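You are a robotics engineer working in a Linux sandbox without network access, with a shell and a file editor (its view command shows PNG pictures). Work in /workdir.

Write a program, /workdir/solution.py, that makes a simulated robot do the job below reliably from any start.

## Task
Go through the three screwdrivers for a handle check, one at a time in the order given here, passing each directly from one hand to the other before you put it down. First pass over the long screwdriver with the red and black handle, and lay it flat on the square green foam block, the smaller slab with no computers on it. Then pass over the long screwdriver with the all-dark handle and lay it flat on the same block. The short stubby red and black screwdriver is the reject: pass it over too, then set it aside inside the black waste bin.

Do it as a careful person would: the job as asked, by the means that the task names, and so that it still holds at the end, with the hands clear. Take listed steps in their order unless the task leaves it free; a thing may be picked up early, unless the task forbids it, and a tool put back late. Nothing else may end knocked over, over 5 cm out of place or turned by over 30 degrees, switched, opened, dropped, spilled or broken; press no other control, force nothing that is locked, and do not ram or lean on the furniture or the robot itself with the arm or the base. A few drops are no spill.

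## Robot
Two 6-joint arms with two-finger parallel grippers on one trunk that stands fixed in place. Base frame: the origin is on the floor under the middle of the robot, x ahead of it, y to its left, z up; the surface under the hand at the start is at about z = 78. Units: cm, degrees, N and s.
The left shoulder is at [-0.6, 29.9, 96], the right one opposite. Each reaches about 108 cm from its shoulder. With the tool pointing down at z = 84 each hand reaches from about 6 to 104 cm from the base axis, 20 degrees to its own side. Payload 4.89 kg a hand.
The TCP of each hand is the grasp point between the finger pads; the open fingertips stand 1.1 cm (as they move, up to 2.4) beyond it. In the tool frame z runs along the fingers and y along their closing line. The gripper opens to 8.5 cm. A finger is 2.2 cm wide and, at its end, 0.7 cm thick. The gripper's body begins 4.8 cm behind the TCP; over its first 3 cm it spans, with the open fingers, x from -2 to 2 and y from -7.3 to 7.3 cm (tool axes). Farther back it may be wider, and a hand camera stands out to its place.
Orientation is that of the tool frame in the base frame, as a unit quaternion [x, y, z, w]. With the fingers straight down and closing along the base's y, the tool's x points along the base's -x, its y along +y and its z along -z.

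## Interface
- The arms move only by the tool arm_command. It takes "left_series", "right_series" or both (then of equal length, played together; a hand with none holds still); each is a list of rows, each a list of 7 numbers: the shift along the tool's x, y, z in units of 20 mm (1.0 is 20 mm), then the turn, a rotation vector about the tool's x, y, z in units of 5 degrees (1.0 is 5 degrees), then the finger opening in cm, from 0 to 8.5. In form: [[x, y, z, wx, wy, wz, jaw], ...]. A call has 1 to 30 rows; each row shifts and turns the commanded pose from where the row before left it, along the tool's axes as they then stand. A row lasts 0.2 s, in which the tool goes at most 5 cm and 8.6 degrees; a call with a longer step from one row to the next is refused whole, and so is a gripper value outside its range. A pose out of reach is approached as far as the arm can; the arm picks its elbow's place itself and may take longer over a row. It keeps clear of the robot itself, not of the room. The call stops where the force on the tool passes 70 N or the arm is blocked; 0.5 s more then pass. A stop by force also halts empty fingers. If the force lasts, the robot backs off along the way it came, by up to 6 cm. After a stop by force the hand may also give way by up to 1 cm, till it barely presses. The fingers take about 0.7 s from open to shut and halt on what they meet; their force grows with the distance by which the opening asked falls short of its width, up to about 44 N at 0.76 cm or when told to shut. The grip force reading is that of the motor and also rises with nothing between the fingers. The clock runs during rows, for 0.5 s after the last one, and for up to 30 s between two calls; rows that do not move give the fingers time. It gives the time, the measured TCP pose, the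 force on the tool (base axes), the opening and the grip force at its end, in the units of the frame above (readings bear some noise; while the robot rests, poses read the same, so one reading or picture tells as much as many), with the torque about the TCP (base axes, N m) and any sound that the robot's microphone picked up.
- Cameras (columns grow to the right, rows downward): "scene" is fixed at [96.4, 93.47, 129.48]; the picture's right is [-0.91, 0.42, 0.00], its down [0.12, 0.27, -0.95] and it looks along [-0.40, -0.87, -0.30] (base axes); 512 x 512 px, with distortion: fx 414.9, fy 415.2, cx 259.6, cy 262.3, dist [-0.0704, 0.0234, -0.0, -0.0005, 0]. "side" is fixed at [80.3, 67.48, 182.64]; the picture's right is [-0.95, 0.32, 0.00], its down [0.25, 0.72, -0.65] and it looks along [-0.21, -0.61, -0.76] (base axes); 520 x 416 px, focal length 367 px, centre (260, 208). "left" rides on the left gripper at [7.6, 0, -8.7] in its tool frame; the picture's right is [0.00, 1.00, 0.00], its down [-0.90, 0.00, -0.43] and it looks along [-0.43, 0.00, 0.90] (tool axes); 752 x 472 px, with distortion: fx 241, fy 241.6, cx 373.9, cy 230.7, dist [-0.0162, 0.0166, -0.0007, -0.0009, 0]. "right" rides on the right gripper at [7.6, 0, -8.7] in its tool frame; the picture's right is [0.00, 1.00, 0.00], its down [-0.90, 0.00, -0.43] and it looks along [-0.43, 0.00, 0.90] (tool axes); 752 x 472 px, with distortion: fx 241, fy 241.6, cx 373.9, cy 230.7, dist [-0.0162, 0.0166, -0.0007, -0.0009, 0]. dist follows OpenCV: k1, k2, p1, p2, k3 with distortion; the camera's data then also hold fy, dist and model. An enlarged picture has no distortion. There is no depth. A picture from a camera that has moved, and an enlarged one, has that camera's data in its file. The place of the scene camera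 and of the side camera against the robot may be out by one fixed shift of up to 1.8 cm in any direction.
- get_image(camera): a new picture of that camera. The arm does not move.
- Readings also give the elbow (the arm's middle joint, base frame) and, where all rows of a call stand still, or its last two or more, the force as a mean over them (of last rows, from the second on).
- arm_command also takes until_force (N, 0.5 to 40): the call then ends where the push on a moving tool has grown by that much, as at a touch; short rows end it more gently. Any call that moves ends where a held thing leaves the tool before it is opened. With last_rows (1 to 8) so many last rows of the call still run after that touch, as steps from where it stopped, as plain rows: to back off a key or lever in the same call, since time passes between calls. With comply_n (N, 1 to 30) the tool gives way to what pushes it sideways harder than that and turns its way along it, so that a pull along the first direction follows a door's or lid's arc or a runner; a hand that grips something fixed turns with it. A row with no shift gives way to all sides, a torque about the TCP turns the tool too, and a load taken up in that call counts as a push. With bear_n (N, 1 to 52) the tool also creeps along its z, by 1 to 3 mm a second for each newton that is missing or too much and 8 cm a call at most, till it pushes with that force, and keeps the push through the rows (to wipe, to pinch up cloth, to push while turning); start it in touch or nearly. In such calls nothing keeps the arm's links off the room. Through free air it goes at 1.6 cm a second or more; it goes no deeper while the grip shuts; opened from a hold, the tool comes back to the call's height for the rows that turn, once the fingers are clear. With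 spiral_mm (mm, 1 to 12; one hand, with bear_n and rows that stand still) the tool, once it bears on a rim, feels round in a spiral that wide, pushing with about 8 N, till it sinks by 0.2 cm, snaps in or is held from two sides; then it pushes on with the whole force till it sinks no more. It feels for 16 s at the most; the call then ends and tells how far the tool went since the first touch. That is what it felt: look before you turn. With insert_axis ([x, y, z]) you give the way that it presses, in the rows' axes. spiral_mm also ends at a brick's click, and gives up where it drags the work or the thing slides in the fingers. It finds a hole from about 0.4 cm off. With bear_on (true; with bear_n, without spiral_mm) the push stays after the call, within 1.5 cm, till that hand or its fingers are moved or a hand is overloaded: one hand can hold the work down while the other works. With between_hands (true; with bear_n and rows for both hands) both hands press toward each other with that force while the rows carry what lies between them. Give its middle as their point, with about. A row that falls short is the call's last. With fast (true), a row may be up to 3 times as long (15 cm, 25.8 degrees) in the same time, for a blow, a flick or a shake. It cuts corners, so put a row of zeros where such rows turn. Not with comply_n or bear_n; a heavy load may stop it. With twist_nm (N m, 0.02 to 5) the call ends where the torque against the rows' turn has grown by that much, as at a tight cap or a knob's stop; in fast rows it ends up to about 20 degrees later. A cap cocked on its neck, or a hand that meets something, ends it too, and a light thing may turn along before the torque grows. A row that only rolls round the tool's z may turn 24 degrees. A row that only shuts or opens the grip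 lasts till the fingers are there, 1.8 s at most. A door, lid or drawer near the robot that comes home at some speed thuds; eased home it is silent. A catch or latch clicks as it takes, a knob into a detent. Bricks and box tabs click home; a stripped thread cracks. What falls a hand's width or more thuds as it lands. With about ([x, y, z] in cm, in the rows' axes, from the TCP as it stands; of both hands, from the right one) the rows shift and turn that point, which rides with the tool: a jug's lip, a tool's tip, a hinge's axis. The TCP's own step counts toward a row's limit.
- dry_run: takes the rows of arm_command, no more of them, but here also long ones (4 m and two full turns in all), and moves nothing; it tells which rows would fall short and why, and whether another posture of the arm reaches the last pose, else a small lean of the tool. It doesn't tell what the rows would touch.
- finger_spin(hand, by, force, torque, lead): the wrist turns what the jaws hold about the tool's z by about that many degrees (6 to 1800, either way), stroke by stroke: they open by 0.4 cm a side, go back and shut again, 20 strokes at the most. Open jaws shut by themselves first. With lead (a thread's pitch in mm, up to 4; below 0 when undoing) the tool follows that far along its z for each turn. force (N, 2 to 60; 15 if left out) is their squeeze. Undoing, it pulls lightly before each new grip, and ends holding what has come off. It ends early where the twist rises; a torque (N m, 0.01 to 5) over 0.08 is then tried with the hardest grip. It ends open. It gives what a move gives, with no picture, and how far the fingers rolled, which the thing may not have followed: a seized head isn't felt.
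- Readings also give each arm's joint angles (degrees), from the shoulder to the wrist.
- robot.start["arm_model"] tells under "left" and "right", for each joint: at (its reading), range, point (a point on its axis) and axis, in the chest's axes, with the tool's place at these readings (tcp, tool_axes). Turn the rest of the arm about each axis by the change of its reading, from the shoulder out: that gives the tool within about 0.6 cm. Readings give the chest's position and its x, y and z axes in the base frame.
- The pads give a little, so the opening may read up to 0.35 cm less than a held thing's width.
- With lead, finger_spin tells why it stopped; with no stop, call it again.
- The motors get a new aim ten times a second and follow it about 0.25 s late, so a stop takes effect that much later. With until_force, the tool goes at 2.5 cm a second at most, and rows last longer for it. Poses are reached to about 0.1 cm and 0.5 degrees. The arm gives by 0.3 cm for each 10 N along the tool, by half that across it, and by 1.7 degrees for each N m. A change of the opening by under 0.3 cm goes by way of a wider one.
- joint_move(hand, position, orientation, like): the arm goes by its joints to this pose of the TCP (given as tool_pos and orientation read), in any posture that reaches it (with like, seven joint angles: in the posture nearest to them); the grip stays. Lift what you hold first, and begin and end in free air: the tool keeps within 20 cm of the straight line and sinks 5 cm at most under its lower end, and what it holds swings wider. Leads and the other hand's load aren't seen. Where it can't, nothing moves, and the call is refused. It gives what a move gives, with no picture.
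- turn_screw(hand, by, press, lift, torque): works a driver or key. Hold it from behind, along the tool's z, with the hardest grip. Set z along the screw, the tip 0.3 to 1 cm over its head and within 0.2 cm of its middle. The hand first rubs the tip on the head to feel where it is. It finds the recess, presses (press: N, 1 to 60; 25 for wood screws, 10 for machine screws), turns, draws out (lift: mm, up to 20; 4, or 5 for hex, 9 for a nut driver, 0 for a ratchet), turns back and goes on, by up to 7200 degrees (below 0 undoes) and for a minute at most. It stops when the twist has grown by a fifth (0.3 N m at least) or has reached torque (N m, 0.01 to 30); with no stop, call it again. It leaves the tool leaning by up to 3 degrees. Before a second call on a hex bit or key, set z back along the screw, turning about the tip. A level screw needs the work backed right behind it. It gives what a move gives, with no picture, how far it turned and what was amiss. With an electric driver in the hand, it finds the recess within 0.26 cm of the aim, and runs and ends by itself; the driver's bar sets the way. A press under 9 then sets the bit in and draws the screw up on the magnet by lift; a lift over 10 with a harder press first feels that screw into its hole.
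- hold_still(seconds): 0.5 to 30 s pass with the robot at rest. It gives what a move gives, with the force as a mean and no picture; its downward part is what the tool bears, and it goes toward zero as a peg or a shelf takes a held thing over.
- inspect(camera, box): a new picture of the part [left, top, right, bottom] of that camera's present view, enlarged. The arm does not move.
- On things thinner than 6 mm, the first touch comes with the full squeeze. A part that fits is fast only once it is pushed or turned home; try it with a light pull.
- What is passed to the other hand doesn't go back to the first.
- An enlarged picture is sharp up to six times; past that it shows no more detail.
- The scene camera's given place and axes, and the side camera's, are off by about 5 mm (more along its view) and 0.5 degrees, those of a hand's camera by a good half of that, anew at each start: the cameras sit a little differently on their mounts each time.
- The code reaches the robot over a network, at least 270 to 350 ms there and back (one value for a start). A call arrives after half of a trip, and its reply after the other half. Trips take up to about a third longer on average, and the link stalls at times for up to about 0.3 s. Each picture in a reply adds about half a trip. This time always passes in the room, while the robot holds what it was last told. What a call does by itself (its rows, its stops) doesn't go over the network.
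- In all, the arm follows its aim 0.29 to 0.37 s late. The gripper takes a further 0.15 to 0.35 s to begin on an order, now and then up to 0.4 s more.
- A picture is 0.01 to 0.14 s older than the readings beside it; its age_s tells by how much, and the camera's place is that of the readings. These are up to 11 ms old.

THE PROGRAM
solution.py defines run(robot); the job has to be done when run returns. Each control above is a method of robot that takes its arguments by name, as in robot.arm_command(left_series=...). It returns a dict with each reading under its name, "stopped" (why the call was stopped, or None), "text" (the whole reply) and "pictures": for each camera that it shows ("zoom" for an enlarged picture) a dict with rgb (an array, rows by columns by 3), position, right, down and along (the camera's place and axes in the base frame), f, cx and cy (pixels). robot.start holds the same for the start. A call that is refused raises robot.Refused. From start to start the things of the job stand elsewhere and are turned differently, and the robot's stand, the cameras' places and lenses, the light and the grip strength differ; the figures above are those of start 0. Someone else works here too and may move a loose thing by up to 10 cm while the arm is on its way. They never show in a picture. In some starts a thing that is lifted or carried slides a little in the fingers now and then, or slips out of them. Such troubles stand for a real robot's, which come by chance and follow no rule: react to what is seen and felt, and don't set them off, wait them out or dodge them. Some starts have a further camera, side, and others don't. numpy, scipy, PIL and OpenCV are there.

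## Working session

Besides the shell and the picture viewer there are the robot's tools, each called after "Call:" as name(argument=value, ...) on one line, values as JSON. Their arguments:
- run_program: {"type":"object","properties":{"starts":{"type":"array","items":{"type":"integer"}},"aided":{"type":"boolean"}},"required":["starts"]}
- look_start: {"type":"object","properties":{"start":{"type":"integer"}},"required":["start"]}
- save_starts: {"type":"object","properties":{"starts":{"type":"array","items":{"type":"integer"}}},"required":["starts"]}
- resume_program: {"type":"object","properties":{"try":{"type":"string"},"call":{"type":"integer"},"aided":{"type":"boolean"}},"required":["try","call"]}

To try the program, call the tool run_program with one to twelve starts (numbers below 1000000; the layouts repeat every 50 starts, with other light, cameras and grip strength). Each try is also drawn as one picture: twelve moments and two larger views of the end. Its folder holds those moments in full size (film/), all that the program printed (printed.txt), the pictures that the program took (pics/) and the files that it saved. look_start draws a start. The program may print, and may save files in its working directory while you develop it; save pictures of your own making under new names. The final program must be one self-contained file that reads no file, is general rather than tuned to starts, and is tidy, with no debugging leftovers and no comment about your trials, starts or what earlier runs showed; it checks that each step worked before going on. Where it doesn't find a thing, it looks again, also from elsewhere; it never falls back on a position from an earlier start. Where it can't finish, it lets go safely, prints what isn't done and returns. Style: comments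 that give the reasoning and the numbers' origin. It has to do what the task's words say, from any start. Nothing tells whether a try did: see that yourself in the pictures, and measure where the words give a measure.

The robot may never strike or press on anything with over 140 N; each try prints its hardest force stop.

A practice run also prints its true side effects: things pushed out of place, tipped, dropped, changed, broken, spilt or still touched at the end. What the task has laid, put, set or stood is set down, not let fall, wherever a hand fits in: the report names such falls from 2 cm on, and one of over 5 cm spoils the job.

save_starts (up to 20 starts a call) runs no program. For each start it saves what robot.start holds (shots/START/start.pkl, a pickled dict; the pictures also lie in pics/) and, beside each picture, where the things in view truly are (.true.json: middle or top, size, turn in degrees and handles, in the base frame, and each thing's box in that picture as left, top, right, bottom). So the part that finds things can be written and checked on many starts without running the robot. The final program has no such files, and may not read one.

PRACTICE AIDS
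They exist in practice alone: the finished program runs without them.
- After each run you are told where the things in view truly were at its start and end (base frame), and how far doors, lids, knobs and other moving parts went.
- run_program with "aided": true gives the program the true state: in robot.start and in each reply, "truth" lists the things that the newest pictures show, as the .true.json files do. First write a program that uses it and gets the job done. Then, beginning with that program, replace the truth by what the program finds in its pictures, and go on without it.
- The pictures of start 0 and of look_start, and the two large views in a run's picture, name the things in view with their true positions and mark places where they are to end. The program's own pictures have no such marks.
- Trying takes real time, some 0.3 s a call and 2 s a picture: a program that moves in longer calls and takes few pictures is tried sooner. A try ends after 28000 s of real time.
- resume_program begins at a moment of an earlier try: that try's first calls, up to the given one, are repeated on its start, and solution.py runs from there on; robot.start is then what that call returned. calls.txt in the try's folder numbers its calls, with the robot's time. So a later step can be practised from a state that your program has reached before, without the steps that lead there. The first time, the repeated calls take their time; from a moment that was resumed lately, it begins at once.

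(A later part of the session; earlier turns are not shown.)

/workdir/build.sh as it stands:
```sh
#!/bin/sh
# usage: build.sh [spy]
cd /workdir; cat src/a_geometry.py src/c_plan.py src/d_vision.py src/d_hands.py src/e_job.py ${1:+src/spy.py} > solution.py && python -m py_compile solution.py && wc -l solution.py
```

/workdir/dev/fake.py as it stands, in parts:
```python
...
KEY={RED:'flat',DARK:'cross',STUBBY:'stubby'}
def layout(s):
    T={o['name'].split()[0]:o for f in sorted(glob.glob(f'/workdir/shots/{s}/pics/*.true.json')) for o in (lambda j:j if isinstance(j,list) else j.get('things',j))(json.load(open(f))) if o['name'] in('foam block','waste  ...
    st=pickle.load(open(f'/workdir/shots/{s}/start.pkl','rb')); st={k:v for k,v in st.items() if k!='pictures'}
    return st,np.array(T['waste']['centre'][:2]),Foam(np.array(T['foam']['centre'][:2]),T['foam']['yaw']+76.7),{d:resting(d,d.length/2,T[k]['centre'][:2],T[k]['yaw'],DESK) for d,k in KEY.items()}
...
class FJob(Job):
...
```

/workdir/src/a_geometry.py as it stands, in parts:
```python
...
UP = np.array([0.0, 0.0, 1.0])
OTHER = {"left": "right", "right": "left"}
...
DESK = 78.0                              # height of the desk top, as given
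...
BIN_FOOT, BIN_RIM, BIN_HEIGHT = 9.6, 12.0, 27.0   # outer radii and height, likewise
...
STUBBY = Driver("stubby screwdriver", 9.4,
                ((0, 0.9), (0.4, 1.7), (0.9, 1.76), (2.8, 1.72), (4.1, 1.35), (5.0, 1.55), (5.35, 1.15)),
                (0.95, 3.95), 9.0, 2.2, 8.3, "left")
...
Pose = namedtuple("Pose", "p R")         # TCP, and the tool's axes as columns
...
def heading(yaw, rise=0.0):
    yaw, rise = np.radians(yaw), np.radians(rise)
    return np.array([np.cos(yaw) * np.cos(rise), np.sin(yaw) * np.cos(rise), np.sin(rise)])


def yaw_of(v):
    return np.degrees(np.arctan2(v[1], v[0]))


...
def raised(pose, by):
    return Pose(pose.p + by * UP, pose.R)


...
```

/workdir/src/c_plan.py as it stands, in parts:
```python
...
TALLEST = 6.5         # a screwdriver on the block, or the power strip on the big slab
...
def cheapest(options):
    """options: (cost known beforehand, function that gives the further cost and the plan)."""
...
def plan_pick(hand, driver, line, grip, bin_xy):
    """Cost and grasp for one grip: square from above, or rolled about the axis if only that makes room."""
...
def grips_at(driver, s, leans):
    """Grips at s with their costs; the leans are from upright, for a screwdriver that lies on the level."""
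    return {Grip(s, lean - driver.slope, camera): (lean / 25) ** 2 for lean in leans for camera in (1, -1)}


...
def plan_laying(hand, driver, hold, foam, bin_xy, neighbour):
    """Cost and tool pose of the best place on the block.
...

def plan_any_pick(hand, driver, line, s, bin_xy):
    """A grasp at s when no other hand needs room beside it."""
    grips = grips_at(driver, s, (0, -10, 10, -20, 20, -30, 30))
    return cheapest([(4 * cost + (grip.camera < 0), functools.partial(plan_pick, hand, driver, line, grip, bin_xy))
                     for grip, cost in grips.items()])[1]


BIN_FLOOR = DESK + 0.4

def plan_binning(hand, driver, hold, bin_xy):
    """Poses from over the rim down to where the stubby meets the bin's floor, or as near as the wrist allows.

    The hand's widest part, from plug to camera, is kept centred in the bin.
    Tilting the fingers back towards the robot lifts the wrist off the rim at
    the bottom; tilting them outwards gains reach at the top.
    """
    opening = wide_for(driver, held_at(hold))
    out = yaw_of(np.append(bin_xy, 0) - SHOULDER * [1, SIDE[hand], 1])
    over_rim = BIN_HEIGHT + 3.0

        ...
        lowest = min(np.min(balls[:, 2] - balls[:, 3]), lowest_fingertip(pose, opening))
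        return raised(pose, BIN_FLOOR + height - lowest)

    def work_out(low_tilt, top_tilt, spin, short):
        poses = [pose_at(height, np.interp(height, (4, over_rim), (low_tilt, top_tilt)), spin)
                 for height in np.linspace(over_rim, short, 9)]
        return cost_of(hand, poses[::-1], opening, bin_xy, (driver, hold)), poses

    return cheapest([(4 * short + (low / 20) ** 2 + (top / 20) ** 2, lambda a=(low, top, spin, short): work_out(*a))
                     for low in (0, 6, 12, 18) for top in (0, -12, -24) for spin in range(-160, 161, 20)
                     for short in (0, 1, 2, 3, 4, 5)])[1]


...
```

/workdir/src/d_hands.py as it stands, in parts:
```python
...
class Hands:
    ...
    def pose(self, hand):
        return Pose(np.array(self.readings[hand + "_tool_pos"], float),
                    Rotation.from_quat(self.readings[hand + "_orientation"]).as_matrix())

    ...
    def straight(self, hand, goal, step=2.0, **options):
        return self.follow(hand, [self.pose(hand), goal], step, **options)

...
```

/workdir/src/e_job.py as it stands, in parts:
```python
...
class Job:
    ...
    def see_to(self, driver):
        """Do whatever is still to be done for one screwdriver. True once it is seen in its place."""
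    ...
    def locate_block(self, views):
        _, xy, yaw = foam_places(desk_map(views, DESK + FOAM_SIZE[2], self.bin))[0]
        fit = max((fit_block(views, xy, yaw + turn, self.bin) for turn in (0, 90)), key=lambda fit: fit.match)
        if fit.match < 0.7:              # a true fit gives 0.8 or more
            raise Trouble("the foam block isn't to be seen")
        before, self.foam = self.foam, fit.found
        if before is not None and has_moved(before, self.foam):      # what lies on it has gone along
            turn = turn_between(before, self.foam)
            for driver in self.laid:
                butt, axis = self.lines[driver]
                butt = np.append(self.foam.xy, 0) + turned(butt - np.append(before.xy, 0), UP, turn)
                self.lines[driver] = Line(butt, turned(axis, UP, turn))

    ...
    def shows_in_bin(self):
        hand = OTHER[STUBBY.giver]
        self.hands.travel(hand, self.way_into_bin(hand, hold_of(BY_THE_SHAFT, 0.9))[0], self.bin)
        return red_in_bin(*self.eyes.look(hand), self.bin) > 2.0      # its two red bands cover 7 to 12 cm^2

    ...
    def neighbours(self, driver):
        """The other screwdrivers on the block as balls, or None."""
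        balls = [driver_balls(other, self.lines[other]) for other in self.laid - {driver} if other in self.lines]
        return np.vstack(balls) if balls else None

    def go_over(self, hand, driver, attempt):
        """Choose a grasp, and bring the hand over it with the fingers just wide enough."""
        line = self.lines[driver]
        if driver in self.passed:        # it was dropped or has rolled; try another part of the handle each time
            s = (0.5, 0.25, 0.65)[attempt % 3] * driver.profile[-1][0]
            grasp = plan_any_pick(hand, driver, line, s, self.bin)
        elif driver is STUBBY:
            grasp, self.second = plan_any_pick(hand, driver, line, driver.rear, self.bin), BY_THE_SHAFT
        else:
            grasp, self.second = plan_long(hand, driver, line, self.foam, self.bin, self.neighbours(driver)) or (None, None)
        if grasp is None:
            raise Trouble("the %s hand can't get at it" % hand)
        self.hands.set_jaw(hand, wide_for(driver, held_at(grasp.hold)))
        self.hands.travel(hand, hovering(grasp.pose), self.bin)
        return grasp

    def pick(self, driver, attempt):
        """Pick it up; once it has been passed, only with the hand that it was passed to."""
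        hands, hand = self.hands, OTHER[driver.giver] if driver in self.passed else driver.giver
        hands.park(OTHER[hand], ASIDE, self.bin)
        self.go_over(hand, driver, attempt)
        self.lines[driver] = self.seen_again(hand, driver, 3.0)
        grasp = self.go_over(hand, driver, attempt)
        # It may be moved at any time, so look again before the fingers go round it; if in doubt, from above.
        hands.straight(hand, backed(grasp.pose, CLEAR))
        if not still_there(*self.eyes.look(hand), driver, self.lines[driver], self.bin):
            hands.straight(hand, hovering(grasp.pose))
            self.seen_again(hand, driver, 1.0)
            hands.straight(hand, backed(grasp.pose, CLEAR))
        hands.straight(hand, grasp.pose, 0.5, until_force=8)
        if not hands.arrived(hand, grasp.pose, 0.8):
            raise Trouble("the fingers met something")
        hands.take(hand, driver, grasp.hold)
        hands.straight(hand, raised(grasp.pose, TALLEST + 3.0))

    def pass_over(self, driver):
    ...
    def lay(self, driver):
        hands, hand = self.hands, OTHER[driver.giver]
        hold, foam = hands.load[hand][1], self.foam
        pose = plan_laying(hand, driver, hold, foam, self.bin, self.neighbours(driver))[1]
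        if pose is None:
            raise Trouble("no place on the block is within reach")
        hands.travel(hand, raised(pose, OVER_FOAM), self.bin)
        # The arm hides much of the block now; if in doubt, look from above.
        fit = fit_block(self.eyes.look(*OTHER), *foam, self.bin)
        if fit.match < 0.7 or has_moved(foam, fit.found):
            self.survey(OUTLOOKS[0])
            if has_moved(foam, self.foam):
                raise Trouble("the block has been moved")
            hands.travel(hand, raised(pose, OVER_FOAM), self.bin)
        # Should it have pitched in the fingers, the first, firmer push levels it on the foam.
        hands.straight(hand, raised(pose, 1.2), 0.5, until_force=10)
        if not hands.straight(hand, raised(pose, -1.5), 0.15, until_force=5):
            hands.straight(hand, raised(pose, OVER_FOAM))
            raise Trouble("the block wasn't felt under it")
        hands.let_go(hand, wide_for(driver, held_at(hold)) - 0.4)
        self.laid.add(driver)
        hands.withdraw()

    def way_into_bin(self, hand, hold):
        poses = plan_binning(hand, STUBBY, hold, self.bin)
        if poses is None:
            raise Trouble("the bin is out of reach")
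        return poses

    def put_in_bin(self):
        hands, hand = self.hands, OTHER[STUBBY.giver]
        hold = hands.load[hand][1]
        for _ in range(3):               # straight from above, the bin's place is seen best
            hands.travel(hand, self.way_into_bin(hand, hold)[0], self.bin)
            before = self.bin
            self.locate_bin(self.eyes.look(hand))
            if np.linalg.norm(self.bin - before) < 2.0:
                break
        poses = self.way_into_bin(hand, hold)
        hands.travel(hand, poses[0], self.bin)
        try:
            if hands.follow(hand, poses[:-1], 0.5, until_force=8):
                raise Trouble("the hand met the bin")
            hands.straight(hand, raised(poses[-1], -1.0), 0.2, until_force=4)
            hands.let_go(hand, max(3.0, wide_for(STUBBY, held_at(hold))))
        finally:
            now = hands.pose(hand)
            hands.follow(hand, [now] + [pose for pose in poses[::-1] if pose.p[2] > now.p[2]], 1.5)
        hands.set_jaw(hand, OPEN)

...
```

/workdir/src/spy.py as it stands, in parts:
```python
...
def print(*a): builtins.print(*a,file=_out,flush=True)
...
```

```bash
cd /workdir; python - <<'E'
import re
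p='src/c_plan.py'; s=open(p).read()
old=s[s.index("def plan_any_pick("):s.index("BIN_FLOOR = DESK")]
new='''def plan_any_pick(hand, driver, line, s, bin_xy, further_cost=lambda hold: 0.0):
    """A grasp at s when no other hand needs room beside it; further_cost rates a hold for the step that follows."""
    def work_out(grip):
        cost, grasp = plan_pick(hand, driver, line, grip, bin_xy)
        return (cost + further_cost(grasp.hold) if grasp else np.inf), grasp

    grips = grips_at(driver, s, (0, -10, 10, -20, 20, -30, 30))
    return cheapest([(4 * cost + (grip.camera < 0), functools.partial(work_out, grip))
                     for grip, cost in grips.items()])[1]


'''
s=s.replace(old,new)
s=s.replace('''    """Poses from over the rim down to where the stubby meets the bin's floor, or as near as the wrist allows.
''','''    """Cost and poses from over the rim down to 1 cm past touching the bin's floor, or as far as the wrist allows.
''')
s=s.replace('''    return cheapest([(4 * short + (low / 20) ** 2 + (top / 20) ** 2, lambda a=(low, top, spin, short): work_out(*a))
                     for low in (0, 6, 12, 18) for top in (0, -12, -24) for spin in range(-160, 161, 20)
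                     for short in (0, 1, 2, 3, 4, 5)])[1]''','''    return cheapest([(4 * (short + 1) + (low / 20) ** 2 + (top / 20) ** 2,
                      functools.partial(work_out, low, top, spin, short))
                     for low in (0, 6, 12, 18) for top in (0, -12, -24) for spin in range(-160, 161, 20)
                     for short in (-1, 0, 1, 2, 3, 4)])''')
open(p,'w').write(s)
p='src/e_job.py'; s=open(p).read()
s=s.replace("            for driver in self.laid:\n                butt, axis","            for driver in self.laid.intersection(self.lines):\n                butt, axis")
s=s.replace('''            grasp = plan_any_pick(hand, driver, line, s, self.bin)
        elif''','''            grasp = plan_any_pick(hand, driver, line, s, self.bin, lambda hold: self.plan_placing(driver, hold)[0])
        elif''')
s=s.replace('''    def go_over(self, hand''','''    def plan_placing(self, driver, hold):
        """Cost and plan of the last step, for the hand that the screwdriver is passed to."""
        hand = OTHER[driver.giver]
        if driver is STUBBY:
            return plan_binning(hand, driver, hold, self.bin)
        return plan_laying(hand, driver, hold, self.foam, self.bin, self.neighbours(driver))

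    def go_over(self, hand''')
s=s.replace("pose = plan_laying(hand, driver, hold, foam, self.bin, self.neighbours(driver))[1]","pose = self.plan_placing(driver, hold)[1]")
s=s.replace('''    def way_into_bin(self, hand, hold):
        poses = plan_binning(hand, STUBBY, hold, self.bin)
''','''    def way_into_bin(self, hold):
        poses = self.plan_placing(STUBBY, hold)[1]
''')
s=s.replace("self.way_into_bin(hand, ","self.way_into_bin(")
s=s.replace("hands.straight(hand, raised(poses[-1], -1.0), 0.2, until_force=4)","hands.straight(hand, poses[-1], 0.2, until_force=4)")
open(p,'w').write(s)
E
./build.sh; cd dev; (timeout 560 python fake.py 0 > /tmp/f0.txt 2>&1 &) ; timeout 560 python fake.py 1 > /tmp/f1.txt 2>&1; sleep 5; sort -n /tmp/f0.txt /tmp/f1.txt
```

```text
1493 solution.py
0 True bin 2.0 arms 2.6 f0 z11 x55 f1 z11 x56 c0 z11 x57 c1 z11 x57 s0 z15 x54 s1 z36 x54 fall -0.6 18s
1 True bin 2.0 arms 2.6 f0 z11 x62 f1 z11 x63 c0 z14 x57 c1 z14 x63 s0 z15 x53 s1 z36 x55 fall -0.6 21s
2 True bin 2.0 arms 2.6 f0 z11 x61 f1 z11 x63 c0 z11 x56 c1 z11 x57 s0 z15 x50 s1 z35 x54 fall -0.6 22s
3 True bin 2.0 arms 2.6 f0 z11 x54 f1 z11 x56 c0 z11 x49 c1 z11 x57 s0 z15 x41 s1 z36 x54 fall -0.6 18s
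4 True bin 2.0 arms 2.6 f0 z11 x61 f1 z11 x62 c0 z11 x48 c1 z11 x57 s0 z15 x41 s1 z36 x54 fall -0.6 19s
5 True bin 2.0 arms 2.6 f0 z14 x58 f1 z14 x60 c0 z11 x47 c1 z11 x57 s0 z15 x47 s1 z36 x54 fall -0.6 20s
6 True bin 2.0 arms 2.6 f0 z11 x57 f1 z11 x57 c0 z11 x57 c1 z11 x57 s0 z15 x55 s1 z35 x55 fall -0.6 23s
7 True bin 2.0 arms 2.6 f0 z11 x57 f1 z11 x58 c0 z11 x48 c1 z11 x57 s0 z15 x44 s1 z36 x54 fall -0.6 19s
8 True bin 2.0 arms 2.6 f0 z11 x62 f1 z11 x63 c0 z11 x56 c1 z11 x57 s0 z15 x51 s1 z35 x49 fall -0.6 23s
9 True bin 2.0 arms 2.6 f0 z11 x57 f1 z11 x57 c0 z11 x56 c1 z11 x58 s0 z15 x48 s1 z35 x54 fall -0.6 24s
10 True bin 2.0 arms 2.6 f0 z11 x62 f1 z11 x63 c0 z11 x62 c1 z11 x63 s0 z15 x50 s1 z36 x54 fall -0.6 19s
11 True bin 2.0 arms 2.6 f0 z11 x38 f1 z11 x56 c0 z11 x56 c1 z11 x57 s0 z15 x40 s1 z36 x54 fall -0.6 19s
12 True bin 2.0 arms 2.6 f0 z11 x55 f1 z11 x57 c0 z11 x62 c1 z11 x63 s0 z15 x56 s1 z35 x56 fall -0.6 24s
13 True bin 2.0 arms 2.6 f0 z11 x49 f1 z11 x56 c0 z11 x49 c1 z11 x57 s0 z15 x46 s1 z36 x54 fall -0.6 20s
14 True bin 2.0 arms 2.6 f0 z11 x62 f1 z11 x63 c0 z11 x62 c1 z11 x63 s0 z15 x55 s1 z36 x56 fall -0.6 24s
15 True bin 2.0 arms 2.5 f0 z11 x55 f1 z11 x56 c0 z13 x51 c1 z13 x57 s0 z15 x45 s1 z36 x54 fall -0.6 20s
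16 True bin 2.0 arms 2.6 f0 z11 x51 f1 z11 x56 c0 z11 x48 c1 z11 x57 s0 z15 x51 s1 z36 x54 fall -0.6 19s
17 True bin 2.0 arms 2.6 f0 z11 x57 f1 z11 x57 c0 z11 x57 c1 z11 x57 s0 z15 x51 s1 z36 x54 fall -0.6 25s
18 True bin 2.0 arms 2.6 f0 z11 x53 f1 z11 x57 c0 z11 x51 c1 z11 x57 s0 z15 x46 s1 z36 x54 fall -0.6 20s
19 True bin 2.0 arms 2.6 f0 z11 x62 f1 z11 x62 c0 z11 x55 c1 z11 x62 s0 z15 x47 s1 z36 x54 fall -0.6 18s
20 True bin 2.0 arms 2.6 f0 z11 x57 f1 z11 x58 c0 z11 x58 c1 z11 x59 s0 z15 x48 s1 z36 x54 fall -0.6 18s
21 True bin 2.0 arms 2.6 f0 z11 x57 f1 z11 x58 c0 z11 x52 c1 z11 x57 s0 z15 x48 s1 z35 x54 fall -0.6 14s
22 True bin 2.0 arms 2.6 f0 z11 x61 f1 z11 x62 c0 z11 x55 c1 z11 x56 s0 z15 x48 s1 z36 x54 fall -0.6 20s
23 True bin 1.9 arms 2.5 f0 z11 x45 f1 z11 x56 c0 z11 x53 c1 z11 x56 s0 z15 x47 s1 z36 x54 fall -0.6 14s
24 True bin 2.0 arms 2.5 f0 z11 x53 f1 z11 x57 c0 z11 x62 c1 z11 x63 s0 z15 x50 s1 z35 x54 fall -0.6 19s
25 True bin 2.0 arms 2.6 f0 z11 x53 f1 z11 x57 c0 z11 x59 c1 z11 x61 s0 z15 x46 s1 z36 x54 fall -0.6 19s
26 True bin 2.0 arms 2.6 f0 z11 x61 f1 z11 x61 c0 z11 x62 c1 z11 x63 s0 z15 x53 s1 z36 x54 fall -0.6 10s
27 True bin 2.0 arms 2.6 f0 z11 x62 f1 z11 x63 c0 z11 x53 c1 z11 x56 s0 z15 x53 s1 z35 x54 fall -0.6 20s
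28 True bin 2.0 arms 2.6 f0 z11 x59 f1 z11 x61 c0 z11 x56 c1 z11 x57 s0 z15 x51 s1 z36 x54 fall -0.6 11s
29 True bin 2.0 arms 2.6 f0 z11 x62 f1 z11 x63 c0 z11 x59 c1 z11 x60 s0 z15 x51 s1 z36 x54 fall -0.6 12s
30 True bin 2.0 arms 2.6 f0 z11 x54 f1 z11 x57 c0 z11 x45 c1 z11 x56 s0 z15 x42 s1 z36 x54 fall -0.6 10s
31 True bin 2.0 arms 2.6 f0 z11 x51 f1 z11 x57 c0 z11 x59 c1 z11 x61 s0 z15 x47 s1 z36 x54 fall -0.6 12s
32 True bin 2.0 arms 2.6 f0 z11 x60 f1 z11 x61 c0 z11 x56 c1 z11 x57 s0 z15 x46 s1 z36 x54 fall -0.6 10s
33 True bin 0.2 arms 2.6 f0 z11 x63 f1 z11 x63 c0 z19 x60 c1 z18 x60 s0 z15 x49 s1 z36 x54 fall -0.6 11s
34 True bin 2.0 arms 2.6 f0 z11 x53 f1 z11 x54 c0 z11 x47 c1 z11 x57 s0 z15 x45 s1 z36 x54 fall -0.6 10s
35 True bin 2.0 arms 2.6 f0 z11 x62 f1 z11 x63 c0 z11 x62 c1 z11 x62 s0 z15 x51 s1 z35 x54 fall -0.6 12s
36 True bin 2.0 arms 2.6 f0 z11 x57 f1 z11 x57 c0 z11 x55 c1 z11 x57 s0 z15 x45 s1 z36 x54 fall -0.6 15s
37 True bin 2.0 arms 2.6 f0 z11 x62 f1 z11 x62 c0 z11 x52 c1 z11 x59 s0 z15 x49 s1 z36 x54 fall -0.6 12s
38 True bin 2.0 arms 2.6 f0 z11 x62 f1 z11 x62 c0 z11 x56 c1 z11 x57 s0 z15 x53 s1 z36 x54 fall -0.6 19s
39 True bin 2.0 arms 2.6 f0 z11 x61 f1 z11 x63 c0 z11 x59 c1 z11 x60 s0 z15 x50 s1 z36 x54 fall -0.6 17s
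```

```bash
cd /workdir/dev; cat > t_33.py <<'E'
from fake import *
import traceback
n=int(sys.argv[1]); j=FJob(n)
f=j.fake.arm_command
def g(**kw):
    k=len(j.fake.path); r=f(**kw); P=j.fake.path[k:]
    m=min(p[4] for p in P)
    if m<1.6: print([x.name for x in traceback.extract_stack()[3:-2]],P[0][0],P[0][1],'w',r[P[0][0]+'_width'],[round(p[4],1) for p in P],P[0][3],P[-1][3])
    return r
j.fake.arm_command=g
print(all(j.see_to(d) for d in KEY), j.true_bin, j.true_foam, layout(n)[3])
E
python t_33.py 33
```

```text
['pick', 'go_over', 'travel', 'follow'] right None w 5.015640673740524 [np.float64(17.9), np.float64(16.8), np.float64(15.0), np.float64(13.3), np.float64(11.3), np.float64(9.4), np.float64(7.7), np.float64(6.3), np.float64(5.3), np.float64(4.7), np.float64(4.0), np.float64(3.5), np.float64(2.8), np.float64(2.1), np.float64(1.6), np.float64(1.3)] [ 52.2 -22.1 121.3] [ 59.2 -24.4  92.7]
['pick', 'go_over', 'set_jaw'] right None w 5.015640673740524 [np.float64(1.3), np.float64(1.3), np.float64(1.3)] [ 59.2 -24.4  92.7] [ 59.2 -24.4  92.7]
['pick', 'straight', 'follow'] right None w 5.015640673740524 [np.float64(1.4), np.float64(1.5), np.float64(1.6), np.float64(1.7), np.float64(1.8), np.float64(2.0), np.float64(2.0), np.float64(2.1)] [ 59.2 -24.4  92.2] [ 59.2 -24.4  83.7]
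['pick', 'straight', 'follow'] right None w 5.015640673740524 [np.float64(2.0), np.float64(1.9), np.float64(1.8), np.float64(1.7), np.float64(1.5), np.float64(1.4), np.float64(1.3), np.float64(1.2), np.float64(1.1), np.float64(1.0), np.float64(0.9), np.float64(0.8)] [ 59.2 -24.5  83.6] [ 59.5 -27.2  80.8]
['pick', 't', 'take', 'set_jaw'] right None w 3.2129134010132514 [np.float64(0.8), np.float64(0.8), np.float64(0.8)] [ 59.5 -27.2  80.8] [ 59.5 -27.2  80.8]
['pick', 'straight', 'follow'] right cross w 3.2129134010132514 [np.float64(0.9), np.float64(0.9), np.float64(0.7), np.float64(0.6), np.float64(0.5), np.float64(0.3), np.float64(0.3), np.float64(0.2)] [ 59.7 -30.   80.2] [ 59.7 -30.   89.1]
['pass_over', 'travel', 'follow'] right cross w 3.2129134010132514 [np.float64(0.7), np.float64(1.7), np.float64(3.2), np.float64(3.8), np.float64(4.1), np.float64(4.3), np.float64(4.2), np.float64(4.1), np.float64(4.4), np.float64(5.1), np.float64(6.1), np.float64(6.9), np.float64(7.4)] [ 59.7 -29.2  89.4] [59.8 -1.7 96.6]
True [ 75.7 -29.3] Foam(xy=array([74.6, -0.8]), yaw=61.7) {Driver(name='long red and black screwdriver', length=21.2, profile=((0, 0.8), (0.5, 1.55), (1.2, 1.7), (5.8, 1.63), (8.3, 1.25), (9.7, 1.38), (10.4, 1.35), (10.7, 0.8)), grip=(1.7, 8.05), slope=4.0, rear=2.2, front=6.6, giver='left'): Line(butt=array([62.7, 40.3, 80. ]), axis=array([ 0.1, -1. , -0.1])), Driver(name='long dark screwdriver', length=20.4, profile=((0, 0.7), (0.5, 1.35), (1.2, 1.6), (5.6, 1.62), (8.2, 1.22), (9.7, 1.3), (10.5, 0.85)), grip=None, slope=4.0, rear=2.2, front=6.6, giver='right'): Line(butt=array([ 59.5, -26. ,  79.9]), axis=array([ 0. , -1. , -0.1])), Driver(name='stubby screwdriver', length=9.4, profile=((0, 0.9), (0.4, 1.7), (0.9, 1.76), (2.8, 1.72), (4.1, 1.35), (5.0, 1.55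), (5.35, 1.15)), grip=(0.95, 3.95), slope=9.0, rear=2.2, front=8.3, giver='left'): Line(butt=array([ 52.7, -26.2,  80.2]), axis=array([-0.9,  0.4, -0.2]))}
```

```bash
cd /workdir; python - <<'E'
p='src/e_job.py'; s=open(p).read()
s=s.replace('''        hands.straight(hand, raised(grasp.pose, TALLEST + 3.0))
''','''        # The bin widens upwards, so lift along its wall.
        up = UP + (BIN_RIM - BIN_FOOT) / BIN_HEIGHT * heading(yaw_of(grasp.pose.p[:2] - self.bin))
        hands.straight(hand, Pose(grasp.pose.p + (TALLEST + 3.0) * up, grasp.pose.R))
''')
open(p,'w').write(s)
E
./build.sh; cd dev; python t_33.py 33 | cut -c1-200 | sed 's/np.float64//g'; (timeout 500 python fake2.py 1 40 > /tmp/g0.txt 2>&1 &) ; timeout 500 python fake2.py 2 40 dropped > /tmp/g1.txt 2>&1; sleep 5; cat /tmp/g0.txt /tmp/g1.txt
```

```text
1495 solution.py
['pick', 'go_over', 'travel', 'follow'] right None w 5.015640673740524 [(17.9), (16.8), (15.0), (13.3), (11.3), (9.4), (7.7), np.f
['pick', 'go_over', 'set_jaw'] right None w 5.015640673740524 [(1.3), (1.3), (1.3)] [ 59.2 -24.4  92.7] [ 59.2 -24.4  92.7]
['pick', 'straight', 'follow'] right None w 5.015640673740524 [(1.4), (1.5), (1.6), (1.7), (1.8), (2.0), (2.0), (2.1)] [
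['pick', 'straight', 'follow'] right None w 5.015640673740524 [(2.0), (1.9), (1.8), (1.7), (1.5), (1.4), (1.3), (1.2), n
['pick', 't', 'take', 'set_jaw'] right None w 3.2129134010132514 [(0.8), (0.8), (0.8)] [ 59.5 -27.2  80.8] [ 59.5 -27.2  80.8]
['pick', 'straight', 'follow'] right cross w 3.2129134010132514 [(1.0), (1.0), (1.0), (1.0), (1.0), (1.0), (1.0), (1.0)]
['pass_over', 'travel', 'follow'] right cross w 3.2129134010132514 [(1.4), (2.3), (3.8), (4.4), (4.7), (4.8), (4.5), (4.
True [ 75.7 -29.3] Foam(xy=array([74.6, -0.8]), yaw=61.7) {Driver(name='long red and black screwdriver', length=21.2, profile=((0, 0.8), (0.5, 1.55), (1.2, 1.7), (5.8, 1.63), (8.3, 1.25), (9.7, 1.38),
3 stubby dropped True butt [ 70.2 -20.5] yaw 78 bin [ 76.4 -34.1] gap 4.0 low 0.9 fall 2.0 
```

Call:
run_program(starts=[21,32,33,34,35,36,37,38,39,73,51,54])

```text
start 21: the program ran to its end; ended at 362 s after 132 calls; force stops 0; side effects: none; picture: runs/011_start21/film.png
truly, at the start (base frame, cm): flat screwdriver middle [54.3, 44.3, 79.5], turned -153.0 degrees; foam block middle [71.4, 5.4, 79.2], turned -12.0 degrees; cross screwdriver middle [57.1, -36.5, 79.5], turned 40.0 degrees; stubby screwdriver middle [47.9, -13.9, 79.6], turned 113.0 degrees; waste bin middle [82.3, -22.6, 91.5], turned -101.0 degrees
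truly, at the end (base frame, cm): flat screwdriver middle [67.5, 5.4, 82.0], turned -115.0 degrees; foam block middle [71.4, 5.4, 79.2], turned -12.0 degrees; cross screwdriver middle [75.2, 5.8, 82.0], turned 63.0 degrees; stubby screwdriver middle [77.9, -25.7, 81.4], turned -131.0 degrees; waste bin middle [82.3, -22.6, 91.5], turned -101.0 degrees; network cable middle [50.3, 19.6, 78.3]
truly, parts that move: power strip switch turns from -11 (shut) to 11 (open) degrees: -11 at the start, -11 to -11 on the way, -11 at the end; node 1 cooling fan turns from 0 (shut) to 360 (open) degrees: -0 at the start, -0 to -0 on the way, -0 at the end; yellow cable b-end plug latch turns from 0 (shut) to 4 (open) degrees: -0 at the start, -0 to -0 on the way, -0 at the end; yellow cable a-end plug latch turns from 0 (shut) to 4 (open) degrees: -0 at the start, -0 to -0 on the way, -0 at the end; charge level button slides from 0 (shut) to 1 (open) mm: -0 at the start, -0 to -0 on the way, -0 at the end
All three were passed over; the long ones lie on the block, the stubby is in the bin.

start 32: the program ran to its end; ended at 381 s after 135 calls; force stops 0; side effects: none; picture: runs/011_start32/film.png
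truly, at the start (base frame, cm): flat screwdriver middle [58.8, 34.2, 79.5], turned 103.0 degrees; foam block middle [62.9, 10.5, 79.2], turned 177.0 degrees; cross screwdriver middle [53.3, -24.8, 79.5], turned -171.0 degrees; stubby screwdriver middle [46.6, -5.2, 79.6], turned 47.0 degrees; waste bin middle [79.2, -26.5, 91.5], turned -102.0 degrees
truly, at the end (base frame, cm): flat screwdriver middle [60.7, 13.8, 82.0], turned 72.0 degrees; foam block middle [62.9, 10.5, 79.2], turned 177.0 degrees; cross screwdriver middle [66.8, 11.6, 82.0], turned 75.0 degrees; stubby screwdriver middle [74.8, -29.5, 81.2], turned -137.0 degrees; waste bin middle [79.2, -26.5, 91.5], turned -102.0 degrees; network cable middle [45.3, 19.6, 78.3]
truly, parts that move: yellow cable a-end plug latch turns from 0 (shut) to 4 (open) degrees: -0 at the start, -0 to -0 on the way, -0 at the end; node 1 power button slides from 0 (shut) to 1 (open) mm: -0 at the start, -0 to -0 on the way, -0 at the end; yellow cable b-end plug latch turns from 0 (shut) to 4 (open) degrees: -0 at the start, -0 to -0 on the way, -0 at the end; charge level button slides from 0 (shut) to 1 (open) mm: -0 at the start, -0 to -0 on the way, -0 at the end
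All three were passed over; the long ones lie on the block, the stubby is in the bin.

start 33: the program ran to its end; ended at 269 s after 100 calls; force stops 0; side effects: none; picture: runs/011_start33/film.png
truly, at the start (base frame, cm): flat screwdriver middle [63.3, 29.7, 79.5], turned -87.0 degrees; foam block middle [74.6, -0.8, 79.2], turned -15.0 degrees; cross screwdriver middle [59.9, -36.2, 79.5], turned -88.0 degrees; stubby screwdriver middle [48.5, -24.3, 79.6], turned 156.0 degrees; waste bin middle [75.7, -29.3, 91.5], turned -93.0 degrees
truly, at the end (base frame, cm): flat screwdriver middle [71.6, 1.6, 82.0], turned 62.0 degrees; foam block middle [74.7, -0.8, 79.2], turned -15.0 degrees; cross screwdriver middle [59.8, 21.8, 79.7], turned -1.0 degrees; stubby screwdriver middle [48.5, -24.3, 79.6], turned 156.0 degrees; waste bin middle [75.7, -29.3, 91.5], turned -93.0 degrees; network cable middle [50.3, 14.6, 78.3]
truly, parts that move: node 1 cooling fan turns from 0 (shut) to 360 (open) degrees: -0 at the start, -0 to -0 on the way, -0 at the end; yellow cable a-end plug latch turns from 0 (shut) to 4 (open) degrees: -0 at the start, -0 to -0 on the way, -0 at the end; yellow cable b-end plug latch turns from 0 (shut) to 4 (open) degrees: -0 at the start, -0 to -0 on the way, -0 at the end; charge level button slides from 0 (shut) to 1 (open) mm: -0 at the start, -0 to -0 on the way, -0 at the end
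long dark screwdriver: no place on the block is within reach
long dark screwdriver: no place on the block is within reach
long dark screwdriver: no place on the block is within reach
long dark screwdriver: no place on the block is within reach
long dark screwdriver: no place on the block is within reach
long dark screwdriver: no place on the block is within reach
long dark screwdriver: no place on the block is within reach
long dark screwdriver: no place on the block is within reach
Not done: long dark screwdriver, stubby screwdriver, long red and black screwdriver.

start 34: the program ran to its end; ended at 355 s after 132 calls; force stops 0; side effects: none; picture: runs/011_start34/film.png
truly, at the start (base frame, cm): flat screwdriver middle [57.8, 34.1, 79.5], turned 94.0 degrees; foam block middle [69.9, 8.3, 79.2], turned 93.0 degrees; cross screwdriver middle [53.0, -27.0, 79.5], turned 90.0 degrees; stubby screwdriver middle [43.9, -22.6, 79.6], turned -168.0 degrees; waste bin middle [74.5, -25.1, 91.5], turned 47.0 degrees
truly, at the end (base frame, cm): flat screwdriver middle [67.9, 11.7, 82.0], turned 171.0 degrees; foam block middle [69.8, 8.3, 79.2], turned 93.0 degrees; cross screwdriver middle [66.4, 5.1, 82.0], turned 169.0 degrees; stubby screwdriver middle [69.8, -27.7, 81.4], turned -136.0 degrees; waste bin middle [74.5, -25.1, 91.5], turned 47.0 degrees; network cable middle [45.3, 19.6, 78.3]
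truly, parts that move: yellow cable b-end plug latch turns from 0 (shut) to 4 (open) degrees: -0 at the start, -0 to -0 on the way, -0 at the end; yellow cable a-end plug latch turns from 0 (shut) to 4 (open) degrees: -0 at the start, -0 to -0 on the way, -0 at the end; node 1 power button slides from 0 (shut) to 1 (open) mm: -0 at the start, -0 to -0 on the way, -0 at the end; charge level button slides from 0 (shut) to 1 (open) mm: -0 at the start, -0 to -0 on the way, -0 at the end; node 1 cooling fan turns from 0 (shut) to 360 (open) degrees: -0 at the start, -0 to -0 on the way, -0 at the end; monitor power button slides from 0 (shut) to 2 (open) mm: -0 at the start, -0 to -0 on the way, -0 at the end
All three were passed over; the long ones lie on the block, the stubby is in the bin.

start 35: the program ran to its end; ended at 369 s after 130 calls; force stops 0; side effects: none; picture: runs/011_start35/film.png
truly, at the start (base frame, cm): flat screwdriver middle [68.0, 36.0, 79.5], turned 90.0 degrees; foam block middle [77.7, 3.3, 79.2], turned -22.0 degrees; cross screwdriver middle [61.0, -26.2, 79.5], turned -167.0 degrees; stubby screwdriver middle [56.5, -6.7, 79.6], turned 6.0 degrees; waste bin middle [87.0, -32.5, 91.5], turned -8.0 degrees
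truly, at the end (base frame, cm): flat screwdriver middle [73.6, 4.3, 82.0], turned -128.0 degrees; foam block middle [77.7, 3.3, 79.2], turned -22.0 degrees; cross screwdriver middle [81.2, 2.3, 82.0], turned 51.0 degrees; stubby screwdriver middle [82.0, -34.9, 81.6], turned -136.0 degrees; waste bin middle [87.0, -32.5, 91.5], turned -8.0 degrees; network cable middle [55.3, 14.6, 78.3]
truly, parts that move: yellow cable a-end plug latch turns from 0 (shut) to 4 (open) degrees: -0 at the start, -0 to -0 on the way, -0 at the end; node 1 power button slides from 0 (shut) to 1 (open) mm: -0 at the start, -0 to -0 on the way, -0 at the end; yellow cable b-end plug latch turns from 0 (shut) to 4 (open) degrees: -0 at the start, -0 to -0 on the way, -0 at the end; node 1 cooling fan turns from 0 (shut) to 360 (open) degrees: -0 at the start, -0 to -0 on the way, -0 at the end; charge level button slides from 0 (shut) to 1 (open) mm: -0 at the start, -0 to -0 on the way, -0 at the end
All three were passed over; the long ones lie on the block, the stubby is in the bin.

start 36: the program ran to its end; ended at 429 s after 151 calls; force stops 0; side effects: none; picture: runs/011_start36/film.png
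truly, at the start (base frame, cm): flat screwdriver middle [63.0, 36.0, 79.5], turned 90.0 degrees; foam block middle [70.3, 4.7, 79.2], turned -93.0 degrees; cross screwdriver middle [55.7, -33.9, 79.5], turned -86.0 degrees; stubby screwdriver middle [45.7, -7.3, 79.6], turned 2.0 degrees; waste bin middle [78.8, -29.0, 91.5], turned -147.0 degrees
truly, at the end (base frame, cm): flat screwdriver middle [70.2, 8.5, 82.0], turned 162.0 degrees; foam block middle [70.3, 4.7, 79.2], turned -93.0 degrees; cross screwdriver middle [68.0, 2.0, 82.0], turned 164.0 degrees; stubby screwdriver middle [73.8, -32.2, 81.9], turned -132.0 degrees; waste bin middle [78.8, -29.0, 91.5], turned -147.0 degrees; network cable middle [50.3, 14.6, 78.3]
truly, parts that move: yellow cable a-end plug latch turns from 0 (shut) to 4 (open) degrees: -0 at the start, -0 to -0 on the way, -0 at the end; node 1 power button slides from 0 (shut) to 1 (open) mm: -0 at the start, -0 to -0 on the way, -0 at the end; yellow cable b-end plug latch turns from 0 (shut) to 4 (open) degrees: -0 at the start, -0 to -0 on the way, -0 at the end; node 1 cooling fan turns from 0 (shut) to 360 (open) degrees: -0 at the start, -0 to -0 on the way, -0 at the end; charge level button slides from 0 (shut) to 1 (open) mm: -0 at the start, -0 to -0 on the way, -0 at the end; monitor power button slides from 0 (shut) to 2 (open) mm: -0 at the start, -0 to -0 on the way, -0 at the end
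long dark screwdriver: it slipped out of the right hand
All three were passed over; the long ones lie on the block, the stubby is in the bin.

start 37: the program ran to its end; ended at 375 s after 134 calls; force stops 0; side effects: none; picture: runs/011_start37/film.png
truly, at the start (base frame, cm): flat screwdriver middle [63.0, 36.0, 79.5], turned 90.0 degrees; foam block middle [74.7, 9.4, 79.2], turned 75.0 degrees; cross screwdriver middle [58.0, -32.0, 79.5], turned 90.0 degrees; stubby screwdriver middle [50.2, -21.6, 79.6], turned 65.0 degrees; waste bin middle [76.5, -29.5, 91.5], turned -92.0 degrees
truly, at the end (base frame, cm): flat screwdriver middle [74.8, 13.3, 82.0], turned 152.0 degrees; foam block middle [74.7, 9.4, 79.2], turned 75.0 degrees; cross screwdriver middle [71.1, 7.4, 82.0], turned 153.0 degrees; stubby screwdriver middle [71.6, -31.9, 81.5], turned -130.0 degrees; waste bin middle [76.5, -29.5, 91.5], turned -92.0 degrees; network cable middle [50.3, 14.6, 78.3]
truly, parts that move: yellow cable a-end plug latch turns from 0 (shut) to 4 (open) degrees: -0 at the start, -0 to -0 on the way, -0 at the end; node 1 power button slides from 0 (shut) to 1 (open) mm: -0 at the start, -0 to -0 on the way, -0 at the end; yellow cable b-end plug latch turns from 0 (shut) to 4 (open) degrees: -0 at the start, -0 to -0 on the way, -0 at the end; node 1 cooling fan turns from 0 (shut) to 360 (open) degrees: -0 at the start, -0 to -0 on the way, -0 at the end; charge level button slides from 0 (shut) to 1 (open) mm: -0 at the start, -0 to -0 on the way, -0 at the end
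All three were passed over; the long ones lie on the block, the stubby is in the bin.

start 38: the program ran to its end; ended at 407 s after 150 calls; force stops 0; side effects: none; picture: runs/011_start38/film.png
truly, at the start (base frame, cm): flat screwdriver middle [58.3, 35.4, 79.5], turned -148.0 degrees; foam block middle [76.1, -5.5, 79.2], turned 17.0 degrees; cross screwdriver middle [60.3, -43.5, 79.5], turned -51.0 degrees; stubby screwdriver middle [53.5, -15.1, 79.6], turned -77.0 degrees; waste bin middle [83.9, -37.7, 91.5], turned -172.0 degrees
truly, at the end (base frame, cm): flat screwdriver middle [78.8, -4.2, 82.0], turned 93.0 degrees; foam block middle [76.0, -5.5, 79.2], turned 17.0 degrees; cross screwdriver middle [71.6, -4.4, 82.0], turned 99.0 degrees; stubby screwdriver middle [78.6, -39.3, 81.7], turned -145.0 degrees; waste bin middle [83.9, -37.7, 91.5], turned -172.0 degrees
truly, parts that move: power strip switch turns from -11 (shut) to 11 (open) degrees: -11 at the start, -11 to -11 on the way, -11 at the end; node 1 cooling fan turns from 0 (shut) to 360 (open) degrees: -0 at the start, -0 to -0 on the way, -0 at the end; node 1 power button slides from 0 (shut) to 1 (open) mm: -0 at the start, -0 to -0 on the way, -0 at the end; charge level button slides from 0 (shut) to 1 (open) mm: -0 at the start, -0 to -0 on the way, -0 at the end; yellow cable a-end plug latch turns from 0 (shut) to 4 (open) degrees: -0 at the start, -0 to -0 on the way, -0 at the end; yellow cable b-end plug latch turns from 0 (shut) to 4 (open) degrees: -0 at the start, -0 to -0 on the way, -0 at the end
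long dark screwdriver: it isn't where it was seen
All three were passed over; the long ones lie on the block, the stubby is in the bin.

start 39: the program ran to its end; ended at 371 s after 131 calls; force stops 0; side effects: none; picture: runs/011_start39/film.png
truly, at the start (base frame, cm): flat screwdriver middle [54.3, 41.0, 79.5], turned 174.0 degrees; foam block middle [82.6, 3.9, 79.2], turned -12.0 degrees; cross screwdriver middle [59.0, -31.9, 79.5], turned -94.0 degrees; stubby screwdriver middle [50.4, -20.6, 79.6], turned -77.0 degrees; waste bin middle [81.9, -28.5, 91.5], turned 140.0 degrees
truly, at the end (base frame, cm): flat screwdriver middle [82.4, 7.5, 82.0], turned 154.0 degrees; foam block middle [82.6, 3.9, 79.2], turned -12.0 degrees; cross screwdriver middle [79.5, 1.2, 82.0], turned 155.0 degrees; stubby screwdriver middle [76.4, -30.0, 82.0], turned -149.0 degrees; waste bin middle [81.9, -28.5, 91.5], turned 141.0 degrees; network cable middle [50.3, 19.6, 78.3]
truly, parts that move: node 1 cooling fan turns from 0 (shut) to 360 (open) degrees: -0 at the start, -0 to -0 on the way, -0 at the end; yellow cable b-end plug latch turns from 0 (shut) to 4 (open) degrees: -0 at the start, -0 to -0 on the way, -0 at the end; yellow cable a-end plug latch turns from 0 (shut) to 4 (open) degrees: -0 at the start, -0 to -0 on the way, -0 at the end; charge level button slides from 0 (shut) to 1 (open) mm: -0 at the start, -0 to -0 on the way, -0 at the end; monitor power button slides from 0 (shut) to 2 (open) mm: -0 at the start, -0 to -0 on the way, -0 at the end
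All three were passed over; the long ones lie on the block, the stubby is in the bin.

start 73: the program ran to its end; ended at 356 s after 131 calls; force stops 0; side effects: none; picture: runs/011_start73/film.png
truly, at the start (base frame, cm): flat screwdriver middle [51.2, 32.3, 79.5], turned 14.0 degrees; foam block middle [65.0, -2.2, 79.2], turned 58.0 degrees; cross screwdriver middle [53.0, -37.0, 79.5], turned 90.0 degrees; stubby screwdriver middle [46.9, -26.8, 79.6], turned -75.0 degrees; waste bin middle [71.2, -44.7, 91.5], turned 82.0 degrees
truly, at the end (base frame, cm): flat screwdriver middle [66.2, 1.5, 82.0], turned 135.0 degrees; foam block middle [65.0, -2.2, 79.2], turned 58.0 degrees; cross screwdriver middle [63.1, -5.2, 82.0], turned -44.0 degrees; stubby screwdriver middle [66.0, -46.1, 81.3], turned -147.0 degrees; waste bin middle [71.2, -44.7, 91.5], turned 82.0 degrees
truly, parts that move: yellow cable a-end plug latch turns from 0 (shut) to 4 (open) degrees: -0 at the start, -0 to -0 on the way, -0 at the end; node 1 power button slides from 0 (shut) to 1 (open) mm: -0 at the start, -0 to -0 on the way, -0 at the end; node 1 cooling fan turns from 0 (shut) to 360 (open) degrees: -0 at the start, -0 to -0 on the way, -0 at the end; yellow cable b-end plug latch turns from 0 (shut) to 4 (open) degrees: -0 at the start, -0 to -0 on the way, -0 at the end
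All three were passed over; the long ones lie on the block, the stubby is in the bin.

start 51: the program ran to its end; ended at 466 s after 171 calls; force stops 0; side effects: none; picture: runs/011_start51/film.png
truly, at the start (base frame, cm): flat screwdriver middle [69.6, 32.5, 79.5], turned -86.0 degrees; foam block middle [87.3, -2.5, 79.2], turned -78.0 degrees; cross screwdriver middle [63.0, -32.0, 79.5], turned 90.0 degrees; stubby screwdriver middle [60.0, -7.7, 79.6], turned 18.0 degrees; waste bin middle [80.9, -35.9, 91.5], turned 171.0 degrees
truly, at the end (base frame, cm): flat screwdriver middle [86.6, 0.9, 82.0], turned 179.0 degrees; foam block middle [87.3, -2.5, 79.2], turned -78.0 degrees; cross screwdriver middle [86.5, -5.9, 82.0], turned 179.0 degrees; stubby screwdriver middle [76.0, -38.6, 81.6], turned -133.0 degrees; waste bin middle [80.9, -35.9, 91.5], turned 171.0 degrees; network cable middle [55.3, 14.6, 78.3]
truly, parts that move: power strip switch turns from -11 (shut) to 11 (open) degrees: -11 at the start, -11 to -11 on the way, -11 at the end; node 1 cooling fan turns from 0 (shut) to 360 (open) degrees: -0 at the start, -0 to -0 on the way, -0 at the end; yellow cable b-end plug latch turns from 0 (shut) to 4 (open) degrees: -0 at the start, -0 to -0 on the way, -0 at the end; yellow cable a-end plug latch turns from 0 (shut) to 4 (open) degrees: -0 at the start, -0 to -0 on the way, -0 at the end; charge level button slides from 0 (shut) to 1 (open) mm: -0 at the start, -0 to -0 on the way, -0 at the end; node 1 power button slides from 0 (shut) to 1 (open) mm: -0 at the start, -0 to -0 on the way, -0 at the end
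stubby screwdriver: it slipped out of the left hand
All three were passed over; the long ones lie on the block, the stubby is in the bin.

start 54: the program ran to its end; ended at 365 s after 132 calls; force stops 0; side effects: none; picture: runs/011_start54/film.png
truly, at the start (base frame, cm): flat screwdriver middle [57.5, 15.0, 79.5], turned 121.0 degrees; foam block middle [80.1, -4.9, 79.2], turned -162.0 degrees; cross screwdriver middle [51.1, -37.4, 79.5], turned 56.0 degrees; stubby screwdriver middle [41.8, -15.9, 79.6], turned -56.0 degrees; waste bin middle [72.8, -36.9, 91.5], turned 1.0 degrees
truly, at the end (base frame, cm): flat screwdriver middle [76.9, -4.0, 82.0], turned 94.0 degrees; foam block middle [80.1, -4.8, 79.2], turned -162.0 degrees; cross screwdriver middle [83.6, -3.7, 82.0], turned 94.0 degrees; stubby screwdriver middle [66.7, -37.0, 82.2], turned -174.0 degrees; waste bin middle [72.8, -36.9, 91.5], turned 1.0 degrees; network cable middle [45.3, 14.6, 78.3]
truly, parts that move: yellow cable b-end plug latch turns from 0 (shut) to 4 (open) degrees: -0 at the start, -0 to -0 on the way, -0 at the end; yellow cable a-end plug latch turns from 0 (shut) to 4 (open) degrees: -0 at the start, -0 to -0 on the way, -0 at the end; node 1 power button slides from 0 (shut) to 1 (open) mm: -0 at the start, -0 to -0 on the way, -0 at the end; charge level button slides from 0 (shut) to 1 (open) mm: -0 at the start, -0 to -0 on the way, -0 at the end; monitor power button slides from 0 (shut) to 2 (open) mm: -0 at the start, -0 to -0 on the way, -0 at the end
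All three were passed over; the long ones lie on the block, the stubby is in the bin.
```

```bash
cat /tmp/g0.txt /tmp/g1.txt
```

```text
3 stubby dropped True butt [ 70.2 -20.5] yaw 78 bin [ 76.4 -34.1] gap 4.0 low 0.9 fall 2.0 
```

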